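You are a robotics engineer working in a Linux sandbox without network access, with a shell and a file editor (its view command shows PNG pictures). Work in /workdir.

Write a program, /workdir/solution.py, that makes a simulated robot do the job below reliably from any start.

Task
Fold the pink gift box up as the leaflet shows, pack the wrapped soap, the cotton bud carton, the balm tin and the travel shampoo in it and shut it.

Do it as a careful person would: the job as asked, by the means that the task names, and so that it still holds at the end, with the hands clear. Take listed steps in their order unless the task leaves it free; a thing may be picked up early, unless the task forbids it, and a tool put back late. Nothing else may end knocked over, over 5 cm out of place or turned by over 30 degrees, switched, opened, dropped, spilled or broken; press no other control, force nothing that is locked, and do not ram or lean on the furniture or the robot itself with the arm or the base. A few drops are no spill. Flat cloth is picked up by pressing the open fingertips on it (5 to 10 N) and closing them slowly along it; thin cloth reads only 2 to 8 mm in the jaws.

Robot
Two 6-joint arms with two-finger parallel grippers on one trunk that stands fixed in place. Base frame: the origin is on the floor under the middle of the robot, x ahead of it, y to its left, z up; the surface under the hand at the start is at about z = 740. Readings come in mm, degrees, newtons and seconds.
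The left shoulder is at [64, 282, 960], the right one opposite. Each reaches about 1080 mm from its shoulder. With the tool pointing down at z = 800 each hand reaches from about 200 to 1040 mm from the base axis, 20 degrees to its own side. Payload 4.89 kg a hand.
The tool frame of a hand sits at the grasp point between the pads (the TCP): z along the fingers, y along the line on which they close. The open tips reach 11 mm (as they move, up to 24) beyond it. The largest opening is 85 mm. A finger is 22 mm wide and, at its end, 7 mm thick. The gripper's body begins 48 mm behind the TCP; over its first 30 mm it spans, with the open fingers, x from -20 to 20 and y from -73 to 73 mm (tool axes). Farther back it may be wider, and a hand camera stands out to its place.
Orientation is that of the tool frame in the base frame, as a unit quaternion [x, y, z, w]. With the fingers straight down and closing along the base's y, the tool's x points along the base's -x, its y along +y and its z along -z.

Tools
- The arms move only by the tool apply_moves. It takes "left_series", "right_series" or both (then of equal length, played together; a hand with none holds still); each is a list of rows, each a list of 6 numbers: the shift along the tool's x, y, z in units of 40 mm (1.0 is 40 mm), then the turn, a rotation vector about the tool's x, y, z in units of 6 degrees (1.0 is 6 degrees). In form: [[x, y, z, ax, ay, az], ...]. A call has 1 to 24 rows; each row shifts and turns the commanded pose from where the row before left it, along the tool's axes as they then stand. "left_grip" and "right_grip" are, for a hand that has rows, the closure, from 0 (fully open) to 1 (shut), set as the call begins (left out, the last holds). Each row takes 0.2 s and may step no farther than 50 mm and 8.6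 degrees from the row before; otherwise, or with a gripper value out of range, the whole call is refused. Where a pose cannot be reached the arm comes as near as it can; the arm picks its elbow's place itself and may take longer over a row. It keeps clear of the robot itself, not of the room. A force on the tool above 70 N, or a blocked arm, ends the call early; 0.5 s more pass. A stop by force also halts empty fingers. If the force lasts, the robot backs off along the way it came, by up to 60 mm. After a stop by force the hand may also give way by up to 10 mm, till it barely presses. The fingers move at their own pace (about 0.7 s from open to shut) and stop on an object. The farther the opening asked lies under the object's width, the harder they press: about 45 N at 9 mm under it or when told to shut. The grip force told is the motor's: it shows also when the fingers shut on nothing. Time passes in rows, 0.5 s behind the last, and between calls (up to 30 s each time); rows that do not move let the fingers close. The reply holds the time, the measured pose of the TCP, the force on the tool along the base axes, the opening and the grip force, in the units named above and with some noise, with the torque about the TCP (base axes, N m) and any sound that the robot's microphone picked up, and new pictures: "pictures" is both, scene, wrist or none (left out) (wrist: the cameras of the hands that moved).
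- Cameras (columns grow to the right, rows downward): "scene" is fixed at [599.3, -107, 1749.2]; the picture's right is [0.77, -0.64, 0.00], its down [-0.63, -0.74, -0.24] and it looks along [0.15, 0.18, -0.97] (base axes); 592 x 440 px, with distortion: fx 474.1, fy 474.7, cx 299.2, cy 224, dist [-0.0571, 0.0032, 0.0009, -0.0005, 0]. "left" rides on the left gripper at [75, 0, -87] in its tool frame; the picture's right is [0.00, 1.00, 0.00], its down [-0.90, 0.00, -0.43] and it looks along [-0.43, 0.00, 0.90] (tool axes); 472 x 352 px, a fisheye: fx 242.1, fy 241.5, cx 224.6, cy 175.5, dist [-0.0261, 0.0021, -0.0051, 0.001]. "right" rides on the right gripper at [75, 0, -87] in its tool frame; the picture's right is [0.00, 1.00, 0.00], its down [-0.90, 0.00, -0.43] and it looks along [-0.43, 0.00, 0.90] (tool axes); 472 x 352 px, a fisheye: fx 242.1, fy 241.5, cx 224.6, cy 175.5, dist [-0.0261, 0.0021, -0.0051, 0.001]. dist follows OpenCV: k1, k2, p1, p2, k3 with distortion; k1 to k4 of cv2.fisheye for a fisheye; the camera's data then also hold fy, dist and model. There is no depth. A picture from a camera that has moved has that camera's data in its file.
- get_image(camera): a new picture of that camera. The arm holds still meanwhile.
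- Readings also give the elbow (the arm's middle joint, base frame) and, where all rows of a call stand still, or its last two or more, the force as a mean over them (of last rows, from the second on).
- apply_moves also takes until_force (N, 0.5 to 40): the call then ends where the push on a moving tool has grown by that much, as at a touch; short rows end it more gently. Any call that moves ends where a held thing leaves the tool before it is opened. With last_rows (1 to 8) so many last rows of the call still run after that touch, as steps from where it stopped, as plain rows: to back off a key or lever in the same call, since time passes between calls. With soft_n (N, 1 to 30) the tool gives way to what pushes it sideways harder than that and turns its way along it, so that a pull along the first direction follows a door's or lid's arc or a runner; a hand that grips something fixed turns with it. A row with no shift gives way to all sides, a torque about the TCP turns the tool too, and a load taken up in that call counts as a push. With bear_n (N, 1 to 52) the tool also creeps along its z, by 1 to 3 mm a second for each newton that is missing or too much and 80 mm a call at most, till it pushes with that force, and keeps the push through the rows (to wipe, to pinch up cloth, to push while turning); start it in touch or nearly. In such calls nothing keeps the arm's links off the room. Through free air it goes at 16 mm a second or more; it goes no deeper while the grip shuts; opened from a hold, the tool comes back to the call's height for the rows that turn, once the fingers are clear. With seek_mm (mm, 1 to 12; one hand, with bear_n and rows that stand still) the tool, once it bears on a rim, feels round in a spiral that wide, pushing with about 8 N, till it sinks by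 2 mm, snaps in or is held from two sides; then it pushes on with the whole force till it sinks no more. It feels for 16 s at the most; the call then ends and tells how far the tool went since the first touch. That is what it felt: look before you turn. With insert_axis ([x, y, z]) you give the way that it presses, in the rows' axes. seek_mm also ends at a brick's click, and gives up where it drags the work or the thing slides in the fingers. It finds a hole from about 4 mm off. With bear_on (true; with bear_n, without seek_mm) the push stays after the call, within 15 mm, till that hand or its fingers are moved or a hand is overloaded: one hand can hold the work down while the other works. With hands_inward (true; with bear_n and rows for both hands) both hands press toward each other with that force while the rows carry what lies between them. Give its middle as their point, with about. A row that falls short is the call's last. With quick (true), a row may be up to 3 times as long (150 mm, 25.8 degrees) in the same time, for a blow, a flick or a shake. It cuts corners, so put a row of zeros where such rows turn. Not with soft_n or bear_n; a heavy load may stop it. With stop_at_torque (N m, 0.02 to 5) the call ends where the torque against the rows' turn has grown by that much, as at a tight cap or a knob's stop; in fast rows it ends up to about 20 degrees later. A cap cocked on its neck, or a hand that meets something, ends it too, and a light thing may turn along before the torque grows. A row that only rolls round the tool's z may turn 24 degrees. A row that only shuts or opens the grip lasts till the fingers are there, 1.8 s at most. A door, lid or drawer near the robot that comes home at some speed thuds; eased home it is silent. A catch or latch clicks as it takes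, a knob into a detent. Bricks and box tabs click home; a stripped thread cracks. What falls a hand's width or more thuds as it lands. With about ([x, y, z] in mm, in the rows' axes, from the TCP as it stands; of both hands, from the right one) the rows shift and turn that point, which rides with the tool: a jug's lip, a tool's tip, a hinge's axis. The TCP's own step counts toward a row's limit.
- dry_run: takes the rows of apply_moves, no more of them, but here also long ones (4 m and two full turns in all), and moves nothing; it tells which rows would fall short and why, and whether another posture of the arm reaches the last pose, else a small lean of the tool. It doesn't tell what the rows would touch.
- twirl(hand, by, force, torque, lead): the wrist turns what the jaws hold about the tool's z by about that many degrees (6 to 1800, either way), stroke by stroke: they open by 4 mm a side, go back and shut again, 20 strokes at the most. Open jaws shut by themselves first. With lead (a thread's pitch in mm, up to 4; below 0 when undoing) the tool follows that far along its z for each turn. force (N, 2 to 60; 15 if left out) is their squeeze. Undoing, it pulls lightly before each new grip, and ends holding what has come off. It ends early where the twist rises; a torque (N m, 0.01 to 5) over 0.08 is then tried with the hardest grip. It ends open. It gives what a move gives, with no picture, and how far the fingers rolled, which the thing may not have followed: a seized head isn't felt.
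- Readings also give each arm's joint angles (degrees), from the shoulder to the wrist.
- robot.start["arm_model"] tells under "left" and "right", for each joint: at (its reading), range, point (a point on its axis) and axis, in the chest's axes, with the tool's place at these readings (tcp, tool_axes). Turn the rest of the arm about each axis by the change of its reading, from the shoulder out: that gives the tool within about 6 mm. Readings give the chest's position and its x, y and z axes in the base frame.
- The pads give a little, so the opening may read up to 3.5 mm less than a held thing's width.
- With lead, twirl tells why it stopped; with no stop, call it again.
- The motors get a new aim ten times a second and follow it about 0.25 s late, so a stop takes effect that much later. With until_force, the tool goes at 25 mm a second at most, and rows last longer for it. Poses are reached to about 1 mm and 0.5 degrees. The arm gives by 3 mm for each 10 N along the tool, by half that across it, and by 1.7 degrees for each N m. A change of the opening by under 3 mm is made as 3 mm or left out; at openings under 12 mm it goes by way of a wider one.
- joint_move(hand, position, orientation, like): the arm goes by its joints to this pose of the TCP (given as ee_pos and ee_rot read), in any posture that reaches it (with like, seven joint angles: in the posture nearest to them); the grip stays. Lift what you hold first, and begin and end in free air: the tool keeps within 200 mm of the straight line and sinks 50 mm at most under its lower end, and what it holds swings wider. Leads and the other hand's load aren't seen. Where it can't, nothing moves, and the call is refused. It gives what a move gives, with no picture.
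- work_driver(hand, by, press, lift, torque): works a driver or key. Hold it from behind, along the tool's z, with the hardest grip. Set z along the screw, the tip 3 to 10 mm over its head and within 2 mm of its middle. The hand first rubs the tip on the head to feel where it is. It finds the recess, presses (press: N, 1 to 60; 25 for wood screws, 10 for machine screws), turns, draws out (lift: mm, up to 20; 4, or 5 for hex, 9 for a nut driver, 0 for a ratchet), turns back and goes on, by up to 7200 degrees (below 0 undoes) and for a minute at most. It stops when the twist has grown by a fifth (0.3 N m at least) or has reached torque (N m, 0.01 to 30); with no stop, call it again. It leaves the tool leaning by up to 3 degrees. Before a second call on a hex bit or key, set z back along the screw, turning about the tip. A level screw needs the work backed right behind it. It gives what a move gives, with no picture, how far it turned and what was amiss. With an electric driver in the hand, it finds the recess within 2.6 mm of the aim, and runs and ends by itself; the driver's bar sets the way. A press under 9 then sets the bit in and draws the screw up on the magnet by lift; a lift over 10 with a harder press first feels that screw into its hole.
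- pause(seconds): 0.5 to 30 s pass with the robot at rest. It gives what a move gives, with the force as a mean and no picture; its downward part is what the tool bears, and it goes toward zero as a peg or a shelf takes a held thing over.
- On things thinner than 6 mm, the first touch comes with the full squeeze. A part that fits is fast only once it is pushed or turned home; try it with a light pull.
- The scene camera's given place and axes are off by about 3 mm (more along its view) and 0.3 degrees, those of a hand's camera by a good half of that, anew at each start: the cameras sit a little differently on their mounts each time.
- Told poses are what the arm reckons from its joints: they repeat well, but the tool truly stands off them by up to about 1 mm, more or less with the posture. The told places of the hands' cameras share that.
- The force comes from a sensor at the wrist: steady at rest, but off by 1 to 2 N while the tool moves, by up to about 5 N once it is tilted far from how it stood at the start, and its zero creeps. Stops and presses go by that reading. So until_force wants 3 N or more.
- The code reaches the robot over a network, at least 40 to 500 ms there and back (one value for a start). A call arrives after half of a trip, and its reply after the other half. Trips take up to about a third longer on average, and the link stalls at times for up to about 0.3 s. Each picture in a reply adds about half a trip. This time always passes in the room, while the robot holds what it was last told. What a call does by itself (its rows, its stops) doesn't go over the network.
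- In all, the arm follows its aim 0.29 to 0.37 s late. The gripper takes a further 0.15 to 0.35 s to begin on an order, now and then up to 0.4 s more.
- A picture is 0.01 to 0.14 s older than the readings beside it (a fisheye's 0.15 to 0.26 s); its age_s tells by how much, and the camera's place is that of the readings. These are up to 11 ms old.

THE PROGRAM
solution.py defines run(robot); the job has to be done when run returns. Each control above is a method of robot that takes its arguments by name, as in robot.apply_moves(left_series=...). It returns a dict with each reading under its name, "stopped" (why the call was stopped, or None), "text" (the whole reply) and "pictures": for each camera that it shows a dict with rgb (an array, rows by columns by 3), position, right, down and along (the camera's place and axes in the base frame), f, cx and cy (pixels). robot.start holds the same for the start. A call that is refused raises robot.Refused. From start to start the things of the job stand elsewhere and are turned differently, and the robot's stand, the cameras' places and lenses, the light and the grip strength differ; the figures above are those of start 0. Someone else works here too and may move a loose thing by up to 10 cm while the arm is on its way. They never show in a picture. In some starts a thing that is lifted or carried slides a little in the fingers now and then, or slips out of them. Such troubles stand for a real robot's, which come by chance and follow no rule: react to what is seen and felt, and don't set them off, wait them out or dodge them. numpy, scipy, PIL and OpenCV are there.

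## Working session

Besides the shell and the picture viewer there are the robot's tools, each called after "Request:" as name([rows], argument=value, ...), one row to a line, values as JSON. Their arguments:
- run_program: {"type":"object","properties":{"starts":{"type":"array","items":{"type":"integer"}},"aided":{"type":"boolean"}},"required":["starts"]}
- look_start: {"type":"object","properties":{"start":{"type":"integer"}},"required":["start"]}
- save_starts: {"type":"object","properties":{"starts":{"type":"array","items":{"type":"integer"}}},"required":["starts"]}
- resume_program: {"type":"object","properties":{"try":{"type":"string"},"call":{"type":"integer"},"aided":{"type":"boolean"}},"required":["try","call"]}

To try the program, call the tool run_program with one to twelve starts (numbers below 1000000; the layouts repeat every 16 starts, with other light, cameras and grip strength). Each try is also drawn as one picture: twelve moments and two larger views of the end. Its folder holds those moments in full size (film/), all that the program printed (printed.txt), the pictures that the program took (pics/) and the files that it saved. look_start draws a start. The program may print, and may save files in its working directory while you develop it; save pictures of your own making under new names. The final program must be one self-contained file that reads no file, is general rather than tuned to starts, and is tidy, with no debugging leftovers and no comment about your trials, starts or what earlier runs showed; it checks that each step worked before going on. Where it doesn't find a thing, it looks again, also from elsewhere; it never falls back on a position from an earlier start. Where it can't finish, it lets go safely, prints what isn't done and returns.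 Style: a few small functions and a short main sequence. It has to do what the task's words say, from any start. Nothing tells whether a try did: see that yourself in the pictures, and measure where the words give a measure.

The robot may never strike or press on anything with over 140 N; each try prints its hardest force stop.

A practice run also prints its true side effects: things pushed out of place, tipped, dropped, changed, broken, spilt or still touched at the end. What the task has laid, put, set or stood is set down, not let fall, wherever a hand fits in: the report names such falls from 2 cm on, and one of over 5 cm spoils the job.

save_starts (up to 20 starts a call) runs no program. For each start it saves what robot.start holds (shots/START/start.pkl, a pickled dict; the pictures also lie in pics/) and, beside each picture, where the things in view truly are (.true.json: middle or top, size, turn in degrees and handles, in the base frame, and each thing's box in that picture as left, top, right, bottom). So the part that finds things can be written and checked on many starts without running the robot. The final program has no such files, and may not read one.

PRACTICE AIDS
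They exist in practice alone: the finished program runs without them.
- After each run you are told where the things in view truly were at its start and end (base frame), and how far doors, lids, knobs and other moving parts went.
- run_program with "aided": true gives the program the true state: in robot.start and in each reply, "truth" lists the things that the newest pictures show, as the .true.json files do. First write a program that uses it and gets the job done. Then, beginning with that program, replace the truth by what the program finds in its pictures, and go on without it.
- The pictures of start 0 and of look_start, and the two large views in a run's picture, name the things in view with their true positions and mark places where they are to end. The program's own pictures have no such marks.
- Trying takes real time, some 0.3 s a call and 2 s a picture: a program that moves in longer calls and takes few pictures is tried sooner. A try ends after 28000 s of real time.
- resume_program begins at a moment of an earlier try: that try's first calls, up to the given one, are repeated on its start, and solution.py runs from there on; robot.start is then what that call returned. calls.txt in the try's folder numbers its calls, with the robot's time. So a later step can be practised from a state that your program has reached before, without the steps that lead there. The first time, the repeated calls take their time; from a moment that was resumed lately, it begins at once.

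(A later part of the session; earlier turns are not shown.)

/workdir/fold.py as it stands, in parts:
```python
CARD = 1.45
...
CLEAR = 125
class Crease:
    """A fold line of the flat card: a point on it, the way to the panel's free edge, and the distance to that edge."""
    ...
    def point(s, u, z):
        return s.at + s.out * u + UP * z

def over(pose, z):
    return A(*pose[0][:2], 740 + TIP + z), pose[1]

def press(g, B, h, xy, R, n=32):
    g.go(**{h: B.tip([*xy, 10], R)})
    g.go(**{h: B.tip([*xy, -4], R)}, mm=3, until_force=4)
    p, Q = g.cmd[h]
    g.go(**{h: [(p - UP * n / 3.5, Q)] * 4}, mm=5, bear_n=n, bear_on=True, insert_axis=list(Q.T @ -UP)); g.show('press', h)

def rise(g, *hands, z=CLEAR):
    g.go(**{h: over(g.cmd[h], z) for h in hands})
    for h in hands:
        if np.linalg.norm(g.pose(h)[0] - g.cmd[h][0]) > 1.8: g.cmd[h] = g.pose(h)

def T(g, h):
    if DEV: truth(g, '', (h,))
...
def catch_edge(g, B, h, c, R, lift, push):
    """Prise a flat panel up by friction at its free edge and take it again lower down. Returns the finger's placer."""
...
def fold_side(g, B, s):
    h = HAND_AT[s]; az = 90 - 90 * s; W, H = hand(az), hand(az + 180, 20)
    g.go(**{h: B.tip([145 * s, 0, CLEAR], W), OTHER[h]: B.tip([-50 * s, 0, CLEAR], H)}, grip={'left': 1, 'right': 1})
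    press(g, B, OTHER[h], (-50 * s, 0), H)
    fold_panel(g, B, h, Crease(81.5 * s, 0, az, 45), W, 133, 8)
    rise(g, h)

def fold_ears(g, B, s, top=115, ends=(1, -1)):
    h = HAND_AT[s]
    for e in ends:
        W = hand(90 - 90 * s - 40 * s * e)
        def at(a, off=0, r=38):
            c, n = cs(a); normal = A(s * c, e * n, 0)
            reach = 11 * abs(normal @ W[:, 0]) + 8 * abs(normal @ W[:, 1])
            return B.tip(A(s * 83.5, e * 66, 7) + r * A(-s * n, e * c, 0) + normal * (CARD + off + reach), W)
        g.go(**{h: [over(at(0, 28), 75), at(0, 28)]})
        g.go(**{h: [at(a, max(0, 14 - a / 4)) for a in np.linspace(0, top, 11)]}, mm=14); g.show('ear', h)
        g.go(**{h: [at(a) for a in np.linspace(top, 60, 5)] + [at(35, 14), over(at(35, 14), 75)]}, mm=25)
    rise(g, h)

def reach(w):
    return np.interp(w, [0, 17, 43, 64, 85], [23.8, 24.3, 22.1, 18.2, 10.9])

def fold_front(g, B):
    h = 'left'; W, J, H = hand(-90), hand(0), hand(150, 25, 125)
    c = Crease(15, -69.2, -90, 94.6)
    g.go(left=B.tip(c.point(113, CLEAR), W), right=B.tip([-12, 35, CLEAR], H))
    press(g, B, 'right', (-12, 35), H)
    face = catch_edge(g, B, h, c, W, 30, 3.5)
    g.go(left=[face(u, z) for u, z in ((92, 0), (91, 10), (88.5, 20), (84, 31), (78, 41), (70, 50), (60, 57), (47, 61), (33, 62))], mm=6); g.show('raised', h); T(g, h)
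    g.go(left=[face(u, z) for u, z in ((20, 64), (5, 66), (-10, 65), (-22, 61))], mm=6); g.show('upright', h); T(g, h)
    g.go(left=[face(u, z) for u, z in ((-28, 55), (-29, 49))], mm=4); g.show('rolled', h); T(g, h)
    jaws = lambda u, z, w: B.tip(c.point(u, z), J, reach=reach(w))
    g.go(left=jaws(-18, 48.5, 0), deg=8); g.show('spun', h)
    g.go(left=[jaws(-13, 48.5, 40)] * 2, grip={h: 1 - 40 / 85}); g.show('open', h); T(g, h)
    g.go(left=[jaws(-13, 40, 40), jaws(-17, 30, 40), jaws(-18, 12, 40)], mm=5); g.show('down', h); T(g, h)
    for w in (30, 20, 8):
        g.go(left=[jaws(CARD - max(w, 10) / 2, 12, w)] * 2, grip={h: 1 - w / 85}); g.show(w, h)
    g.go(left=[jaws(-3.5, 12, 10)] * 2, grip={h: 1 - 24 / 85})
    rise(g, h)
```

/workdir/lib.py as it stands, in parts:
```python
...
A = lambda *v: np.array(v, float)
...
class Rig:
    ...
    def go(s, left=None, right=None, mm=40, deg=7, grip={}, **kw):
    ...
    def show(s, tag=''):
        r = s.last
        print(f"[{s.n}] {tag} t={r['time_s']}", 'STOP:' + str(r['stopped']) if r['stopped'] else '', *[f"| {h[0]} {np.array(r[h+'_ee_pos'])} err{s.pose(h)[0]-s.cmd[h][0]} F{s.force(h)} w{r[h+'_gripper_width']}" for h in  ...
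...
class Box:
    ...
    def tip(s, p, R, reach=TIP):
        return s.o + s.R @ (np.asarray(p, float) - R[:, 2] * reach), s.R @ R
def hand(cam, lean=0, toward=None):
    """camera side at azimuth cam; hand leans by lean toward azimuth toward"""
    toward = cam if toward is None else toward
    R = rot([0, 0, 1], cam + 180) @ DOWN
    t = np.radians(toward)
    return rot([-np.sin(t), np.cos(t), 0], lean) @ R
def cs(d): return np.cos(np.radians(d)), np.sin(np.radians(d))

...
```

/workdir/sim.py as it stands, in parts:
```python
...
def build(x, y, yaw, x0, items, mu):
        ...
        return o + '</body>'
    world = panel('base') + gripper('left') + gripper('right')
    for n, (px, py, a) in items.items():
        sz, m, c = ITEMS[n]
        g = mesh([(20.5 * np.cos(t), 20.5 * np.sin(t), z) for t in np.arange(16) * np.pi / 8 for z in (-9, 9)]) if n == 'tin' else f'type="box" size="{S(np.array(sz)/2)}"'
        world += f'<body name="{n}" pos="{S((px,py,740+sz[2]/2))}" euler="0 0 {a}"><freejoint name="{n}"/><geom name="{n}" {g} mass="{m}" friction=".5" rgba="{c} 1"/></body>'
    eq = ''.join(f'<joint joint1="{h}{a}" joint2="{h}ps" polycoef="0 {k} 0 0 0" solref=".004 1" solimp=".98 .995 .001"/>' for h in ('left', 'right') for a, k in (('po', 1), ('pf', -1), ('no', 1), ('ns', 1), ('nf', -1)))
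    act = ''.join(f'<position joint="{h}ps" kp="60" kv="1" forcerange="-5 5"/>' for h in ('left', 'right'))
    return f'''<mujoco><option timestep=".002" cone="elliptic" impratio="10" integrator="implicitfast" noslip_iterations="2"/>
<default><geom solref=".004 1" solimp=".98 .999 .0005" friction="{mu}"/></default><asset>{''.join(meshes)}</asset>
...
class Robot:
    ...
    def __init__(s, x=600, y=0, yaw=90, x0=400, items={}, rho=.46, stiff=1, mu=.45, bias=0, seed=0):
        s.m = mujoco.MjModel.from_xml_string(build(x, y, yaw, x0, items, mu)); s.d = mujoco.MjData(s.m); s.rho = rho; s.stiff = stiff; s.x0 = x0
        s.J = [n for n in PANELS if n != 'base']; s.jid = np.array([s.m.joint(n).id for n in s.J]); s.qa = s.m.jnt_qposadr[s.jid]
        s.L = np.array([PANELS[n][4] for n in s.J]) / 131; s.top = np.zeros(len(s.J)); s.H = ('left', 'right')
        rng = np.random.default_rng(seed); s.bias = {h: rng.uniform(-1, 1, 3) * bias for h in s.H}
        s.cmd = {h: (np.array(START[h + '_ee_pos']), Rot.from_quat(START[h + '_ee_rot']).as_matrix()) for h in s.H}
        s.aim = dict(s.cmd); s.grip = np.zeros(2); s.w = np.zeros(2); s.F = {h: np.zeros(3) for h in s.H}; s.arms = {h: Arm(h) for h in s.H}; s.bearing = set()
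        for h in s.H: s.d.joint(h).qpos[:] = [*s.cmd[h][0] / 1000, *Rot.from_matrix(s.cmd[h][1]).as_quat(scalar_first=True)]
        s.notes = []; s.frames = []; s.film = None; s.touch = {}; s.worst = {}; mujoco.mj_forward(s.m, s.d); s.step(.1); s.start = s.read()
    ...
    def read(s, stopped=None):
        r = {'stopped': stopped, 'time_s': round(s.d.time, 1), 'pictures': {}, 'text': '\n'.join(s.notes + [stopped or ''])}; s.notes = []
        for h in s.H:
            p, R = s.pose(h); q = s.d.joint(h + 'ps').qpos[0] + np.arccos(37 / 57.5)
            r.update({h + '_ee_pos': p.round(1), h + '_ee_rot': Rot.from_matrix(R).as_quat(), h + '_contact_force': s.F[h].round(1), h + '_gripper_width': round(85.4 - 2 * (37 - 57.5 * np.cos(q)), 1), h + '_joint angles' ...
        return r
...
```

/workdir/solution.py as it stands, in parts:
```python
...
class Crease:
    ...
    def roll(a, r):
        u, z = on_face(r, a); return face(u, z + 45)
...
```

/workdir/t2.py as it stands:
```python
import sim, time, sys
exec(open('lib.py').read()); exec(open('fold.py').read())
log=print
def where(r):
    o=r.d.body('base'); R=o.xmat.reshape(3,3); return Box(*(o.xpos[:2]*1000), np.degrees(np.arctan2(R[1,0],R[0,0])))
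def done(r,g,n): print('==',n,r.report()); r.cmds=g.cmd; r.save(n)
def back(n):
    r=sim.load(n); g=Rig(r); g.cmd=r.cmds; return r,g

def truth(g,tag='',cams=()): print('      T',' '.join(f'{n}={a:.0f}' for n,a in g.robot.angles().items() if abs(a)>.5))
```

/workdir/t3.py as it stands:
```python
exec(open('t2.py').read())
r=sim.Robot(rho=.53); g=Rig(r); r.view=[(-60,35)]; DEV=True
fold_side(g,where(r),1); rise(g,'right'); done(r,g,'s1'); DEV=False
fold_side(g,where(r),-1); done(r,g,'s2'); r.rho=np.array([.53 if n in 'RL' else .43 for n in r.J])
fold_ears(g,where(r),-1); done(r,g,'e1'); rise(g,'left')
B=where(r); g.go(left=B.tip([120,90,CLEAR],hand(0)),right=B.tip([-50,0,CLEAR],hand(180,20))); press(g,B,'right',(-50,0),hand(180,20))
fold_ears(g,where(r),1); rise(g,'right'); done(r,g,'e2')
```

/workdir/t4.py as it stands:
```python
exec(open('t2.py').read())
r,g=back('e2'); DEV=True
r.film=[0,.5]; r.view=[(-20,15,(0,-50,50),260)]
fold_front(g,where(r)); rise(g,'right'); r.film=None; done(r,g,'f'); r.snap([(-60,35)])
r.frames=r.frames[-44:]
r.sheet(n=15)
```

View /workdir/v/a.png

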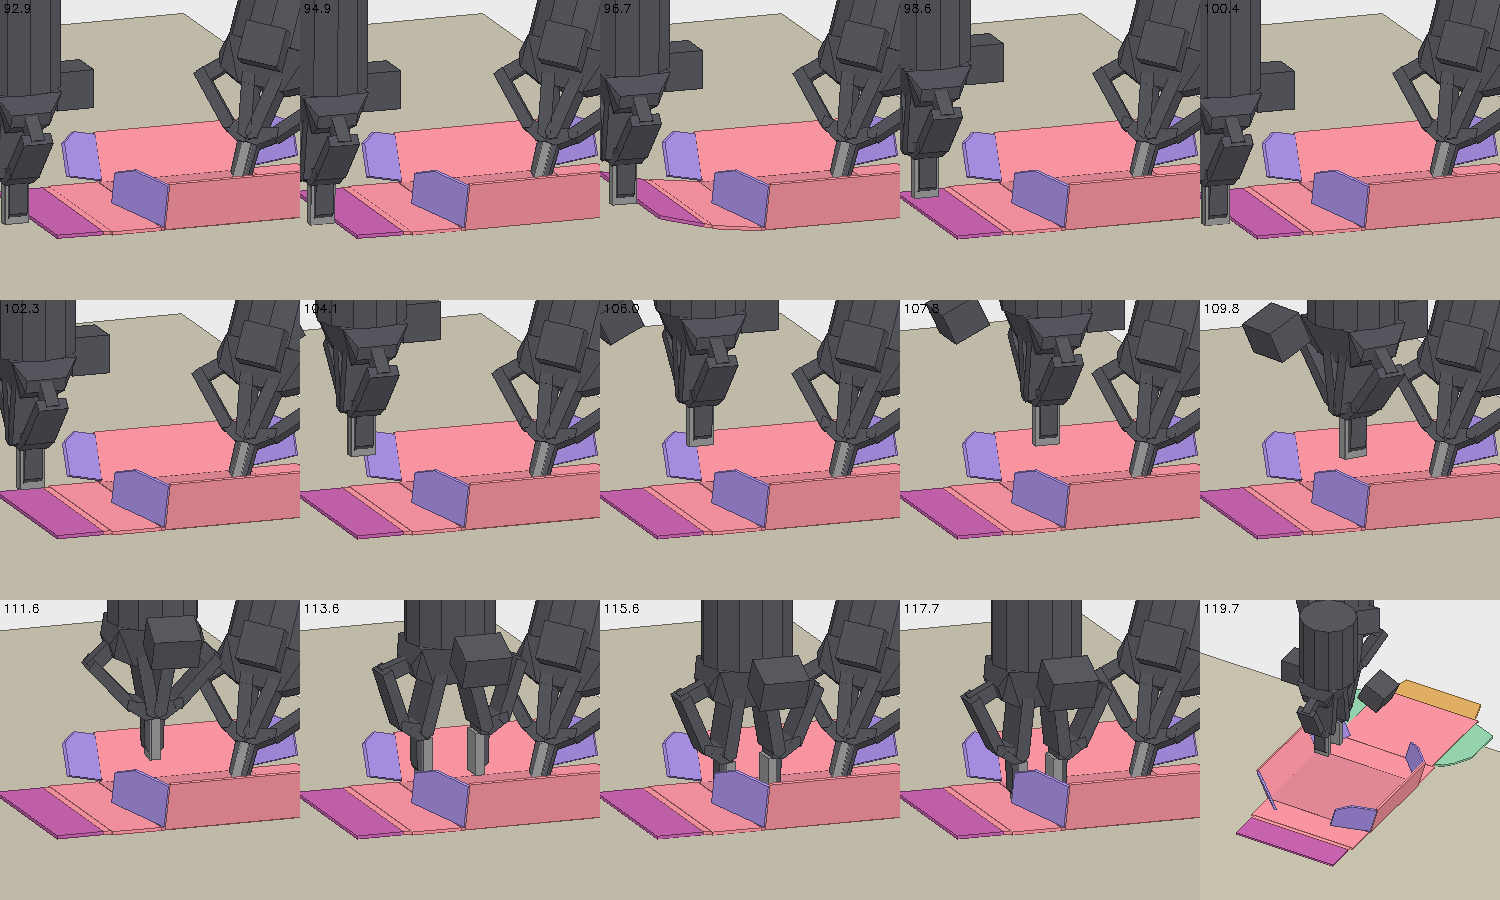

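```bash
cd /workdir && python3 - <<'E'
s=open('sim.py').read()
s=s.replace("s.d = mujoco.MjData(s.m); s.rho","s.d = mujoco.MjData(s.m); s.m.dof_armature[:3] = .3; s.m.dof_armature[3:6] = 1e-3; mujoco.mj_setConst(s.m, s.d); s.rho").replace('noslip_iterations="2"','noslip_iterations="5"')
open('sim.py','w').write(s)
s=open('fold.py').read()
s=s.replace("e * 66, 7)","e * 66, 14)").replace("top=115","top=125").replace("W, 30, 3.5)","W, 30, 4.5)").replace("W, 133, 8)","W, 131, 8)")
open('fold.py','w').write(s)
E
python3 t3.py | grep -v -e ear -e press; python3 t4.py
```

```text
[9] bite u-0.1 | l e[-0.   3.6 -0.1] F[-0.1 14.8  0.1] 
      T R=19
      T R=7
[11] raised | l e[-0.   1.2  0.9] F[0.  5.1 2.6] 
      T R=61
[12] folded | l e[-0.   1.4  2.6] F[-0.   5.7  7.1] 
      T R=123 Rbe=-2 Rfe=-2
== s1 t=25 box [599.9  -2.3 741.5] yaw 90.0 tilt 0 R=73/124
      r_pad>base:10 l_pad>table:2 l_pad>R:8 {'x': 151, 'z': 76, 'q6': 71, 'gap': 84}
[25] bite u-0.2 | r e[-0.  -3.7 -0. ] F[ -0.  -14.5   0.1] 
[27] raised | r e[-0.  -1.2  0.8] F[-0.  -4.9  2.2] 
[28] folded | r e[-0.  -1.4  2.7] F[-0.  -5.5  7.2] 
== s2 t=46 box [599.9  -0.  741.5] yaw 90.0 tilt 0 R=73/124 L=73/124
      l_pad>base:10 r_pad>table:1 r_pad>L:8 {'x': 177, 'z': 76, 'q6': 71, 'gap': 84}
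== e1 t=61 box [600.   -0.2 741.5] yaw 89.9 tilt 0 R=73/124 L=58/124 Lbe=62/124 Lfe=56/124
      l_pad>base:9 r_back>Lbe:2 r_pad>Lbe:1 r_back>Lfe:3 r_pad>Lfe:1 r_foll>Lfe:10 {'x': 144, 'z': 77, 'q6': 71, 'gap': 41}
== e2 t=83 box [600.   -0.4 741.5] yaw 89.9 tilt 0 R=58/124 L=58/124 Rbe=62/124 Lbe=62/124 Rfe=57/125 Lfe=56/124
      r_pad>base:10 l_back>Rbe:2 l_pad>Rbe:1 l_back>Rfe:4 l_pad>Rfe:2 l_foll>Rfe:11 {'x': 123, 'z': 76, 'q6': 71, 'gap': 43}
[4] press | r e[-0.2  0.   9.1] F[ 4.   3.3 31.9] 
[9] bite u-0.2 | l e[2.4 0.1 0.3] F[9.9 0.2 0.6] 
      T R=58 L=58 Rbe=62 Lbe=62 Rfe=57 Lfe=56 front=11 top=8 inner=7
      T R=58 L=58 Rbe=62 Lbe=62 Rfe=57 Lfe=56
[11] raised | l e[-0. -0.  0.] F[0. 0. 0.] 
      T R=58 L=58 Rbe=62 Lbe=62 Rfe=57 Lfe=56 front=4 top=41 inner=-1
[12] upright | l e[-0.  0.  0.] F[0. 0. 0.] 
      T R=58 L=58 Rbe=62 Lbe=62 Rfe=57 Lfe=56 front=4 top=40 inner=-1
[13] rolled | l e[-0. -0.  0.] F[0. 0. 0.] 
      T R=58 L=58 Rbe=62 Lbe=62 Rfe=57 Lfe=56 front=4 top=40 inner=-1
[14] spun | l e[-0.1 -0.   0. ] F[0. 0. 0.] 
[15] open | l e[-0.1  0.   0. ] F[0. 0. 0.] w40.2 
      T R=58 L=58 Rbe=62 Lbe=62 Rfe=57 Lfe=56 front=4 top=40 inner=-1
[16] down | l e[-0.1 -0.   0. ] F[0. 0. 0.] w40.2 
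      T R=59 L=58 Rbe=62 Lbe=62 Rfe=57 Lfe=56 front=4 top=40 inner=-1
[17] 30 | l e[-0. -0.  0.] F[0. 0. 0.] w30.1 
[18] 20 | l e[-0.   0.   0.1] F[0. 0. 0.] w20.1 
[19] 8 | l e[-0.   0.   0.1] F[0. 0. 0.] w8.0 
== f t=120 box [598.   -1.1 741.5] yaw 90.2 tilt 0 R=59/124 L=58/124 Rbe=62/124 Lbe=62/124 Rfe=57/125 Lfe=56/124 front=4/17 top=40/81 inner=-1/11
      r_pad>base:63 l_pad>table:2 l_pad>inner:7 {'x': 154, 'z': 73, 'q6': 71, 'gap': 34}
```

View /workdir/v/a.png

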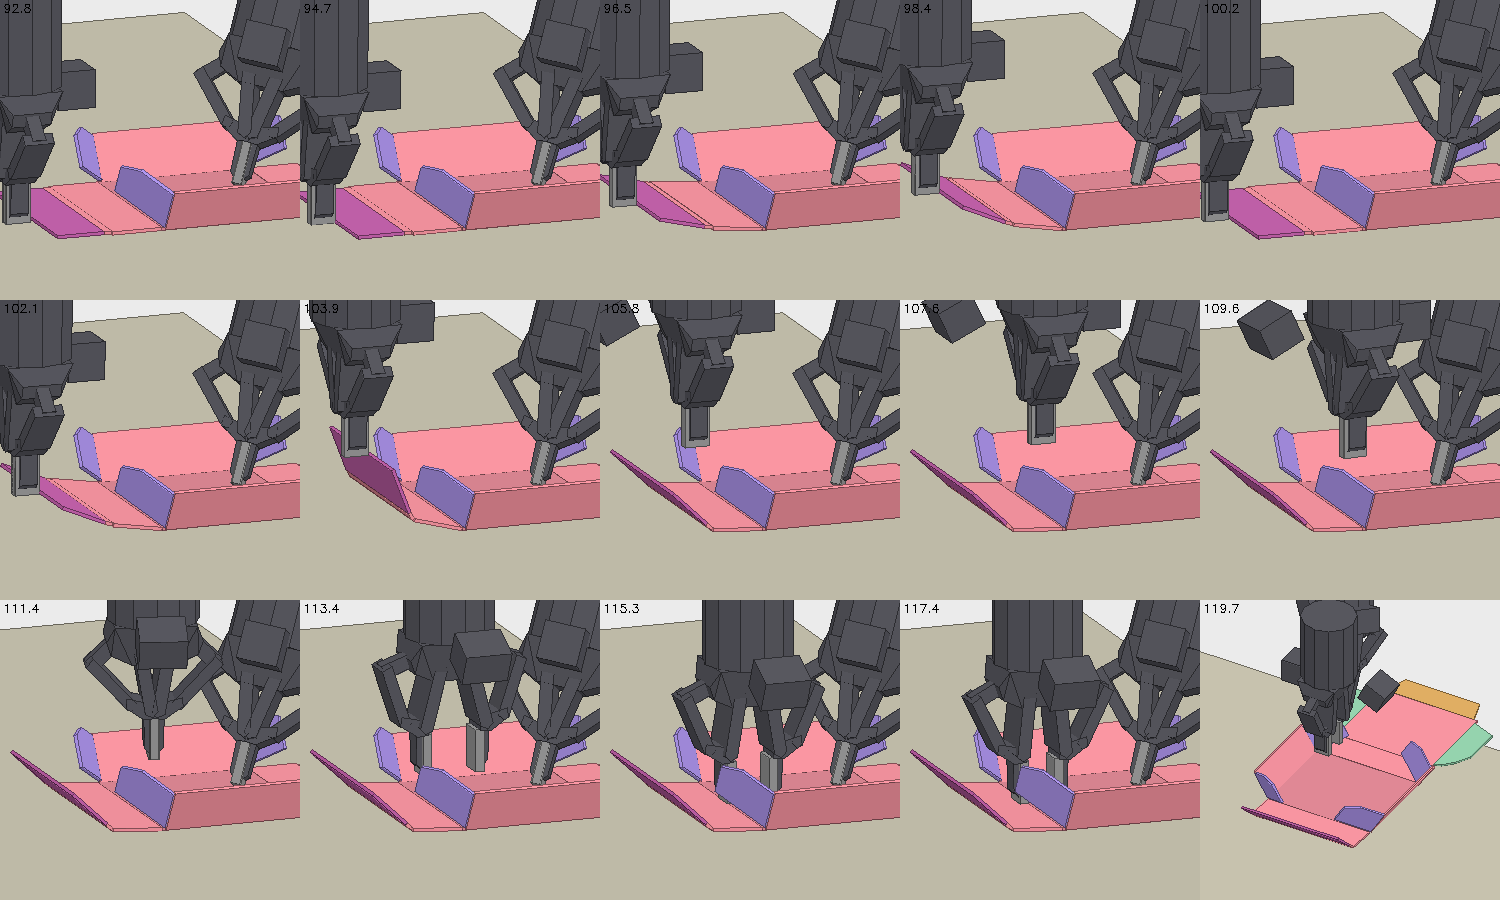

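```bash
cd /workdir && python3 - <<'E'
s=open('fold.py').read()
a=s.index("    g.go(left=[face(u, z) for u, z in ((92"); b=s.index("    jaws = lambda")
s=s[:a]+'''    def chain(front, top, r=49.6):
        return 45 * A(*cs(front)) + r * A(*cs(front + top))
    g.go(left=[face(91, 0)] + [face(*(chain(*a) - (2.5, 1.5))) for a in ((5, 6), (10, 14), (14, 24), (17, 38), (22, 55), (29, 56), (36, 56))], mm=6); g.show('raised', h); T(g, h)
    g.go(left=face(32, 59), mm=6); g.show('slid', h); T(g, h)
    g.go(left=[face(*chain(a, 68, 35)) for a in (40, 55, 70)], mm=6); g.show('upright', h); T(g, h)
    g.go(left=[face(*chain(a, 68, 35)) for a in (80, 88)], mm=6); g.show('upright', h); T(g, h)
    g.go(left=[face(u, z) for u, z in ((-33, 54), (-33, 48.5))], mm=4); g.show('rolled', h); T(g, h)
'''+s[b:]
s=s.replace("jaws(-18, 48.5, 0)","jaws(-22, 48, 0)")
s=s.replace("over(at(35, 14), 75)]}, mm=25)\n","over(at(35, 14), 75)]}, mm=25)\n    W = hand(90 - 90 * s); side = lambda u, z: B.tip([s * (92.5 + u), 0, z], W)\n    g.go(**{h: [side(34, 75), side(34, 28), side(2, 28), side(2, 28), side(24, 28)]}, mm=25)\n")
open('fold.py','w').write(s)
E
python3 t3.py | tail -4; python3 t4.py
```

```text
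[46] ear | l e[-0.1 -0.2  0.2] F[-0.6 -0.6  0.7] 
[49] ear | l e[ 0.2 -0.2  0.2] F[ 0.6 -0.6  0.7] 
== e2 t=88 box [600.   -0.5 741.5] yaw 89.9 tilt 0 R=73/124 L=73/124 Rbe=62/124 Lbe=62/124 Rfe=57/125 Lfe=56/124
      r_pad>base:10 l_back>Rbe:2 l_pad>Rbe:2 l_back>Rfe:4 l_pad>Rfe:1 l_foll>Rfe:11 l_pad>R:1 {'x': 123, 'z': 76, 'q6': 71, 'gap': 43}
[4] press | r e[-0.2  0.   9.1] F[ 4.   3.3 31.9] 
[9] bite u-0.2 | l e[2.4 0.  0.2] F[9.6 0.2 0.5] 
      T R=73 L=73 Rbe=62 Lbe=62 Rfe=57 Lfe=56 front=11 top=8 inner=7
      T R=73 L=73 Rbe=62 Lbe=62 Rfe=57 Lfe=56
[11] raised | l e[ 1.  -0.2  0.6] F[ 4.1 -1.   1.5] 
      T R=69 L=69 Rbe=62 Lbe=62 Rfe=59 Lfe=58 front=33 top=54 inner=9
[12] slid | l e[-0.   0.1  0. ] F[0. 0. 0.] 
      T R=69 L=69 Rbe=62 Lbe=62 Rfe=59 Lfe=58 front=14 top=33 inner=-1
[13] upright | l e[ 0. -0. -0.] F[0. 0. 0.] 
      T R=69 L=69 Rbe=62 Lbe=62 Rfe=59 Lfe=58 front=14 top=33 inner=-1
[14] upright | l e[ 0.  0. -0.] F[0. 0. 0.] 
      T R=69 L=69 Rbe=62 Lbe=62 Rfe=59 Lfe=58 front=14 top=32 inner=-1
[15] rolled | l e[-0.  0.  0.] F[0. 0. 0.] 
      T R=69 L=69 Rbe=62 Lbe=62 Rfe=59 Lfe=58 front=14 top=32 inner=-1
[16] spun | l e[0. 0. 0.] F[0. 0. 0.] 
[17] open | l e[0.  0.1 0. ] F[0. 0. 0.] w40.2 
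      T R=69 L=69 Rbe=62 Lbe=62 Rfe=59 Lfe=58 front=14 top=32 inner=-1
[18] down | l e[0.  0.1 0. ] F[0. 0. 0.] w40.2 
      T R=69 L=69 Rbe=62 Lbe=62 Rfe=59 Lfe=58 front=14 top=32 inner=-1
[19] 30 | l e[-0.   0.1  0. ] F[0. 0. 0.] w30.1 
[20] 20 | l e[-0.  -0.   0.1] F[0. 0. 0.] w20.1 
[21] 8 | l e[-0.  -0.   0.1] F[0. 0. 0.] w8.0 
== f t=124 box [598.   -1.1 741.5] yaw 90.1 tilt 0 R=69/124 L=69/124 Rbe=62/124 Lbe=62/124 Rfe=59/125 Lfe=58/124 front=14/33 top=32/68 inner=-1/11
      r_pad>base:43 l_pad>table:2 l_pad>inner:7 {'x': 154, 'z': 73, 'q6': 71, 'gap': 32}
```

View /workdir/v/a.png

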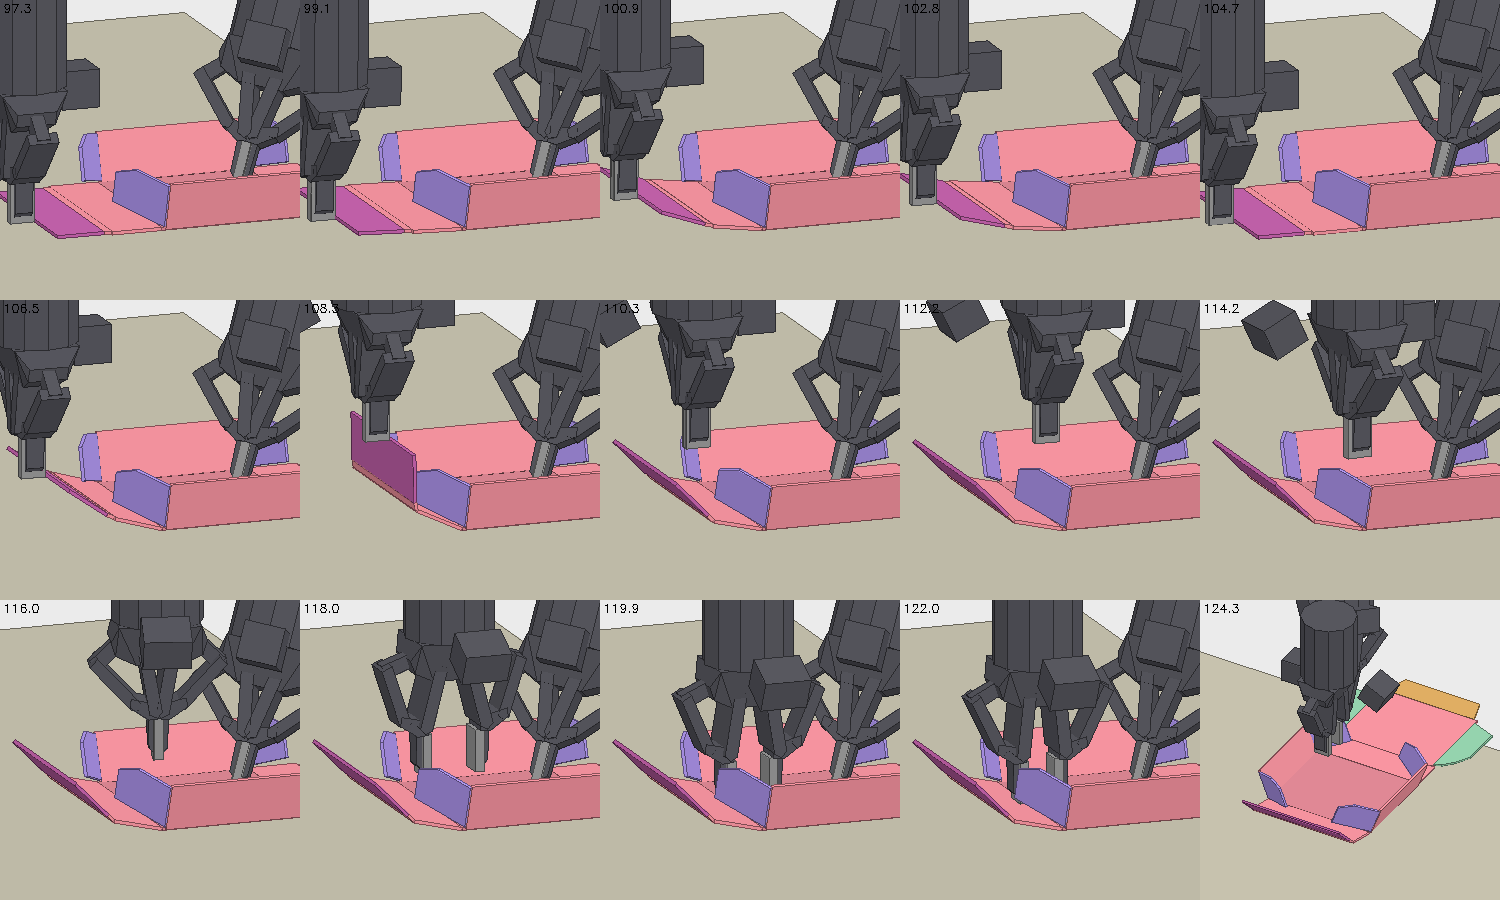

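```bash
cd /workdir && python3 - <<'E'
s=open('fold.py').read()
a=s.index("    g.go(left=[face(91, 0)]"); b=s.index("    g.go(left=[face(*chain(a, 68, 35)) for a in (40")
s=s[:a]+'''    tip = lambda front, top, depth: face(*(chain(front, top) - (2, depth)))
    g.go(left=[face(91, 0)] + [tip(*a, 1.5) for a in ((5, 6), (10, 14), (14, 24), (18, 36), (26, 46), (34, 46))], mm=6); g.show('raised', h); T(g, h)
    g.go(left=[tip(26, 40, 1.5), tip(18, 30, 1.5), face(86, 44), face(86, 34)], mm=9); T(g, h)
    g.go(left=[tip(*a, 14) for a in ((16, 30), (22, 42), (30, 52), (38, 56))], mm=6); g.show('again', h); T(g, h)
'''+s[b:]
s=s.replace("for a in (40, 55, 70)]","for a in (44, 57, 70)]")
open('fold.py','w').write(s)
E
sed -i 's/\[-44:\]/[-36:]/' t4.py;  python3 t4.py
```

```text
[4] press | r e[-0.2  0.   9.1] F[ 4.   3.3 31.9] 
[9] bite u-0.2 | l e[2.4 0.  0.2] F[9.6 0.2 0.5] 
      T R=73 L=73 Rbe=62 Lbe=62 Rfe=57 Lfe=56 front=11 top=8 inner=7
      T R=73 L=73 Rbe=62 Lbe=62 Rfe=57 Lfe=56
[11] raised | l e[ 1.4 -0.1  1.3] F[ 5.7 -0.9  3.4] 
      T R=70 L=69 Rbe=62 Lbe=62 Rfe=59 Lfe=58 front=32 top=40 inner=10
      T R=70 L=69 Rbe=62 Lbe=62 Rfe=59 Lfe=58 front=14 top=18
[13] again | l e[ 1.6 -0.1  1.7] F[ 6.3 -0.7  4.3] 
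      T R=66 L=65 Rbe=62 Lbe=62 Rfe=62 Lfe=61 front=39 top=48 inner=9
[14] upright | l e[ 0.5 -0.3  2. ] F[ 2.2 -1.2  5.2] 
      T R=65 L=65 Rbe=62 Lbe=62 Rfe=85 Lfe=86 front=68 top=65 inner=6
[15] upright | l e[-0.1 -0.4  3.2] F[-0.4 -1.4  8.3] 
      T R=68 L=68 Rbe=62 Lbe=62 Rfe=114 Lfe=114 front=87 top=63 inner=6
[16] rolled | l e[-0.6 -0.4  5.4] F[-2.5 -1.3 14.5] 
      T R=77 L=77 Rbe=62 Lbe=62 Rfe=127 Lfe=128 front=87 top=78 inner=7
[17] spun | l e[-0.1  1.2  4.6] F[-0.8  4.9 10.7] 
[18] open | l e[0.3 0.4 3.1] F[-1.7  1.6 19.8] w40.2 
      T R=82 L=82 Rbe=62 Lbe=62 Rfe=130 Lfe=130 front=95 top=75 inner=4
[19] down | l e[ 5.   0.3 36.5] F[17.6  1.2 94.4] w41.5 
      T R=84 L=84 Rbe=62 Lbe=62 Rfe=132 Lfe=132 front=95 top=74 inner=9
[20] 30 | l e[-1.2  0.3 35.1] F[-6.2  1.2 92.1] w33.3 
[21] 20 | l e[-4.   0.4 33.2] F[-18.5   1.4  86.6] w29.0 
[22] 8 | l e[-4.5  0.4 33.1] F[-19.1   1.4  86.3] w28.9 
== f t=128 box [597.3  -1.4 741.6] yaw 90.0 tilt 0 R=73/124 L=73/124 Rbe=62/124 Lbe=62/124 Rfe=73/134 Lfe=73/135 front=47/96 top=51/100 inner=1/11
      r_pad>base:43 l_pad>table:2 l_pad>inner:75 l_pad>front:24 {'x': 154, 'z': 73, 'q6': 71, 'gap': 32}
```

View /workdir/v/a.png

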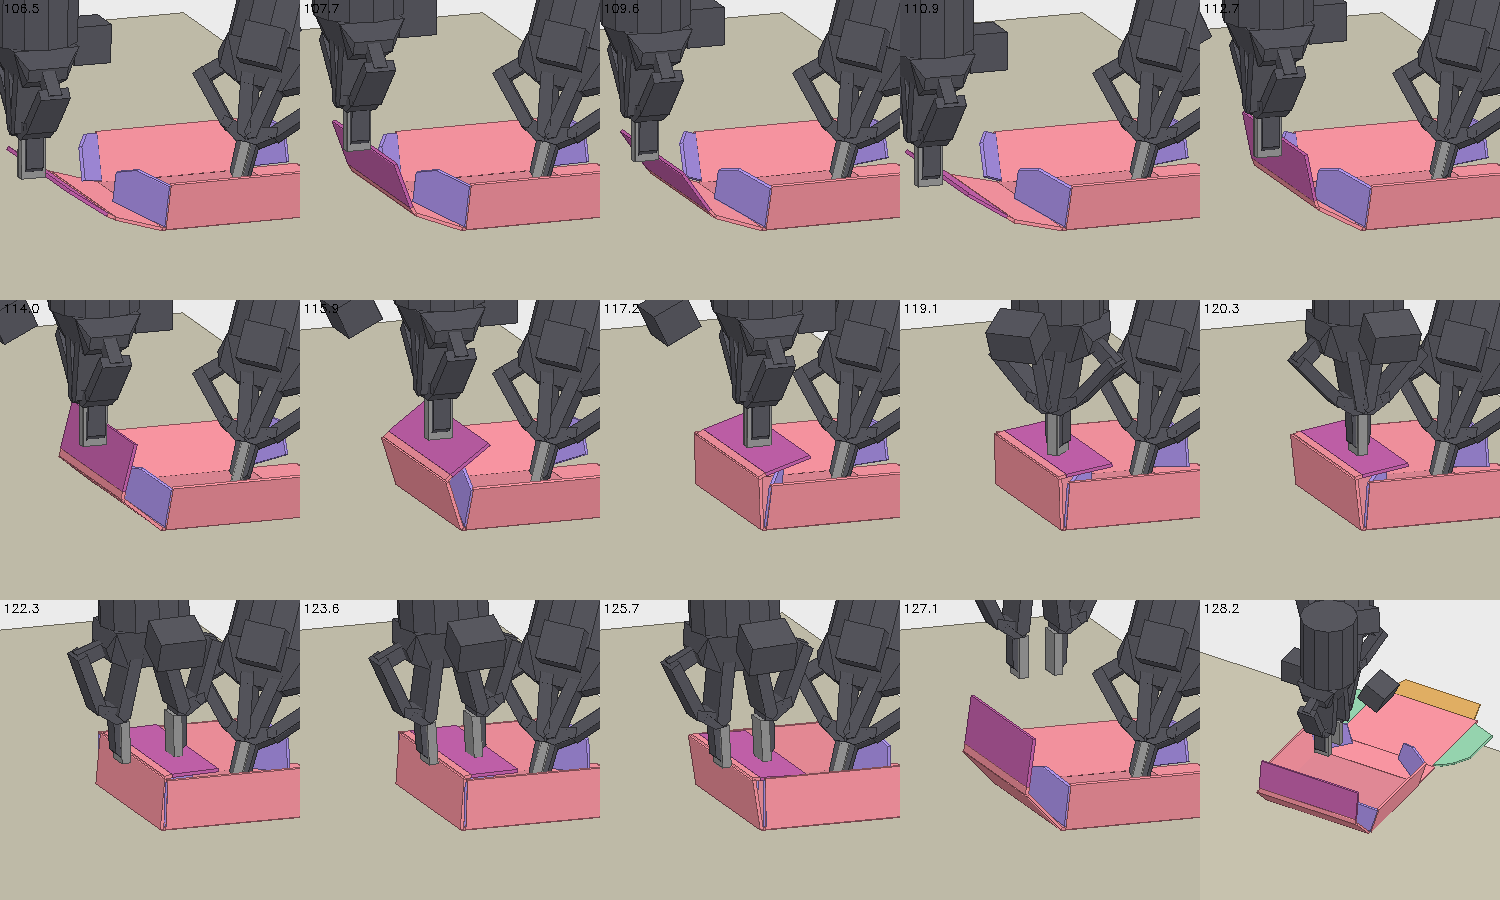

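```bash
cd /workdir
python3 - <<'E'
s=open('fold.py').read()
a=s.index("def fold_front")
s=s[:a]+'''def chain(front, top, r=49.6):
    return 45 * A(*cs(front)) + r * A(*cs(front + top))

def fold_front(g, B):
    h = 'left'; W, J, H = hand(-90), hand(0), hand(150, 25, 125)
    c = Crease(15, -69.2, -90, 94.6)
    g.go(left=B.tip(c.point(113, CLEAR), W), right=B.tip([-8, 35, CLEAR], H))
    press(g, B, 'right', (-8, 35), H)
    face = catch_edge(g, B, h, c, W, 30, 4.5)
    tip = lambda front, top, depth: face(*(chain(front, top) - (2, depth)))
    g.go(left=[face(91, 0)] + [tip(*a, 1.5) for a in ((5, 6), (10, 14), (14, 24), (18, 36), (26, 46), (34, 46))], mm=6); g.show('raised', h); T(g, h)
    g.go(left=[tip(26, 40, 1.5), tip(18, 30, 1.5), face(90, 46)], mm=9); T(g, h)

def roll_front(g, B):
    h = 'left'; J = hand(0); c = Crease(48, -69.2, -90, 94.6)
    jaws = lambda u, z, w=0: B.tip(c.point(u, z), J, reach=reach(w))
    face = lambda u, z: jaws(u + 8, z)
    g.go(left=[face(98, 46), face(92, 34)])
    g.go(left=[face(*(chain(*a) - (2, 14))) for a in ((16, 30), (22, 42), (30, 52), (38, 56))], mm=6); g.show('again', h); T(g, h)
    g.go(left=[face(*chain(a, 66, 35)) for a in (44, 57, 70, 80, 87)], mm=6); g.show('upright', h); T(g, h)
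    rise(g, 'right', z=90); E = hand(90)
    g.go(right=B.tip([0, 72, 75], E, reach(85)), grip={'right': 0})
    g.go(right=B.tip([0, 72, 36], E, reach(85)), mm=5, until_force=8); g.show('ears', 'right')
    g.go(right=[g.cmd['right']] * 4, bear_n=10, bear_on=True); g.show('ears'); T(g, h)
    g.go(left=[face(u, z) for u, z in ((-32, 54), (-32, 49))] + [jaws(-20, 48.5)], mm=4); g.show('rolled', h); T(g, h)
    g.go(left=[jaws(-13, 48.5, 40)] * 2, grip={h: 1 - 40 / 85}); g.show('open', h); T(g, h)
    g.go(left=[jaws(-13, 40, 40), jaws(-17, 30, 40), jaws(-18, 14, 40)], mm=5, until_force=25); g.show('down', h); T(g, h)
    for w in (30, 20, 8):
        g.go(left=[jaws(CARD - max(w, 10) / 2, 14, w)] * 2, grip={h: 1 - w / 85}); g.show(w, h)
    g.go(left=[jaws(-3.5, 14, 10)] * 2, grip={h: 1 - 24 / 85})
    rise(g, h)
'''
s=s.replace("def fold_ears(g, B, s, top=125, ends=(1, -1)):","def fold_ears(g, B, s):").replace("for e in ends:","for e, top in ((1, 165), (-1, 135)):")
open('fold.py','w').write(s)
E
sed -i 's/else .43/else .45/' t3.py; sed -i 's/fold_front(g,where(r));/fold_front(g,where(r)); roll_front(g,where(r));/; s/(0,-50,50),260/(0,0,60),320/' t4.py; python3 t3.py | tail -2; python3 t4.py
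```

```text
== e2 t=91 box [600.   -0.5 741.5] yaw 89.9 tilt 0 R=73/124 L=73/124 Rbe=74/161 Lbe=74/161 Rfe=59/135 Lfe=59/135
      r_pad>base:10 l_back>Rbe:2 l_pad>Rbe:1 l_foll>Rbe:4 l_back>Rfe:5 l_pad>Rfe:1 l_foll>Rfe:12 l_pad>R:1 {'x': 123, 'z': 76, 'q6': 71, 'gap': 43}
[4] press | r e[-0.2  0.   9. ] F[ 4.   3.3 31.7] 
[9] bite u-0.2 | l e[ 2.4 -0.   0.3] F[9.8 0.1 0.6] 
      T R=73 L=73 Rbe=74 Lbe=74 Rfe=59 Lfe=59 front=11 top=8 inner=7
      T R=73 L=73 Rbe=74 Lbe=74 Rfe=59 Lfe=59
[11] raised | l e[ 1.4 -0.2  1.4] F[ 5.8 -0.5  3.6] 
      T R=71 L=71 Rbe=74 Lbe=74 Rfe=61 Lfe=61 front=32 top=40 inner=10
      T R=71 L=71 Rbe=74 Lbe=74 Rfe=61 Lfe=61 front=15 top=19
[14] again | l e[ 1.  -0.1  1. ] F[ 3.9 -0.2  2.7] 
      T R=71 L=71 Rbe=74 Lbe=74 Rfe=61 Lfe=61 front=26 top=67 inner=8
[15] upright | l e[-0.1 -0.1  0.1] F[0. 0. 0.] 
      T R=71 L=71 Rbe=74 Lbe=74 Rfe=64 Lfe=64 front=14 top=45
[18] ears | r e[0. 0. 0.] F[-0.   0.1  0.1] w85.4 TOUCH
[19] ears | l e[-0.1 -0.1  0.1] F[0. 0. 0.] | r e[-0.4  0.  -0.2] F[-1.9 -0.   8.9] w85.6 
      T R=71 L=71 Rbe=73 Lbe=73 Rfe=64 Lfe=64 front=14 top=45
[20] rolled | l e[ 0.  -0.1  0. ] F[0. 0. 0.] 
      T R=71 L=71 Rbe=73 Lbe=73 Rfe=64 Lfe=64 front=14 top=45
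[21] open | l e[0. 0. 0.] F[0. 0. 0.] w40.2 
      T R=71 L=71 Rbe=73 Lbe=73 Rfe=60 Lfe=64 front=14 top=45
[22] down | l e[ 0.  -0.1  0. ] F[0. 0. 0.] w40.2 
      T R=71 L=71 Rbe=73 Lbe=73 Rfe=57 Lfe=64 front=14 top=45
[23] 30 | l e[-0.  0.  0.] F[0. 0. 0.] w30.1 
[24] 20 | l e[-0.  -0.   0.1] F[0. 0. 0.] w20.1 
[25] 8 | l e[-0.  -0.   0.1] F[0. 0. 0.] w8.0 
== f t=138 box [597.9  -1.1 741.5] yaw 90.1 tilt 0 R=71/124 L=71/124 Rbe=73/161 Lbe=73/161 Rfe=51/135 Lfe=64/135 front=14/32 top=45/86 inner=-0/11
      r_pad>base:44 l_pad>table:2 l_pad>inner:10 l_back>inner:3 r_pad>Rbe:5 r_pad>Lbe:5 l_pad>Rfe:0 l_back>Rfe:0 l_foll>Rfe:1 {'x': 164, 'z': 73, 'q6': 71, 'gap': 0}
```

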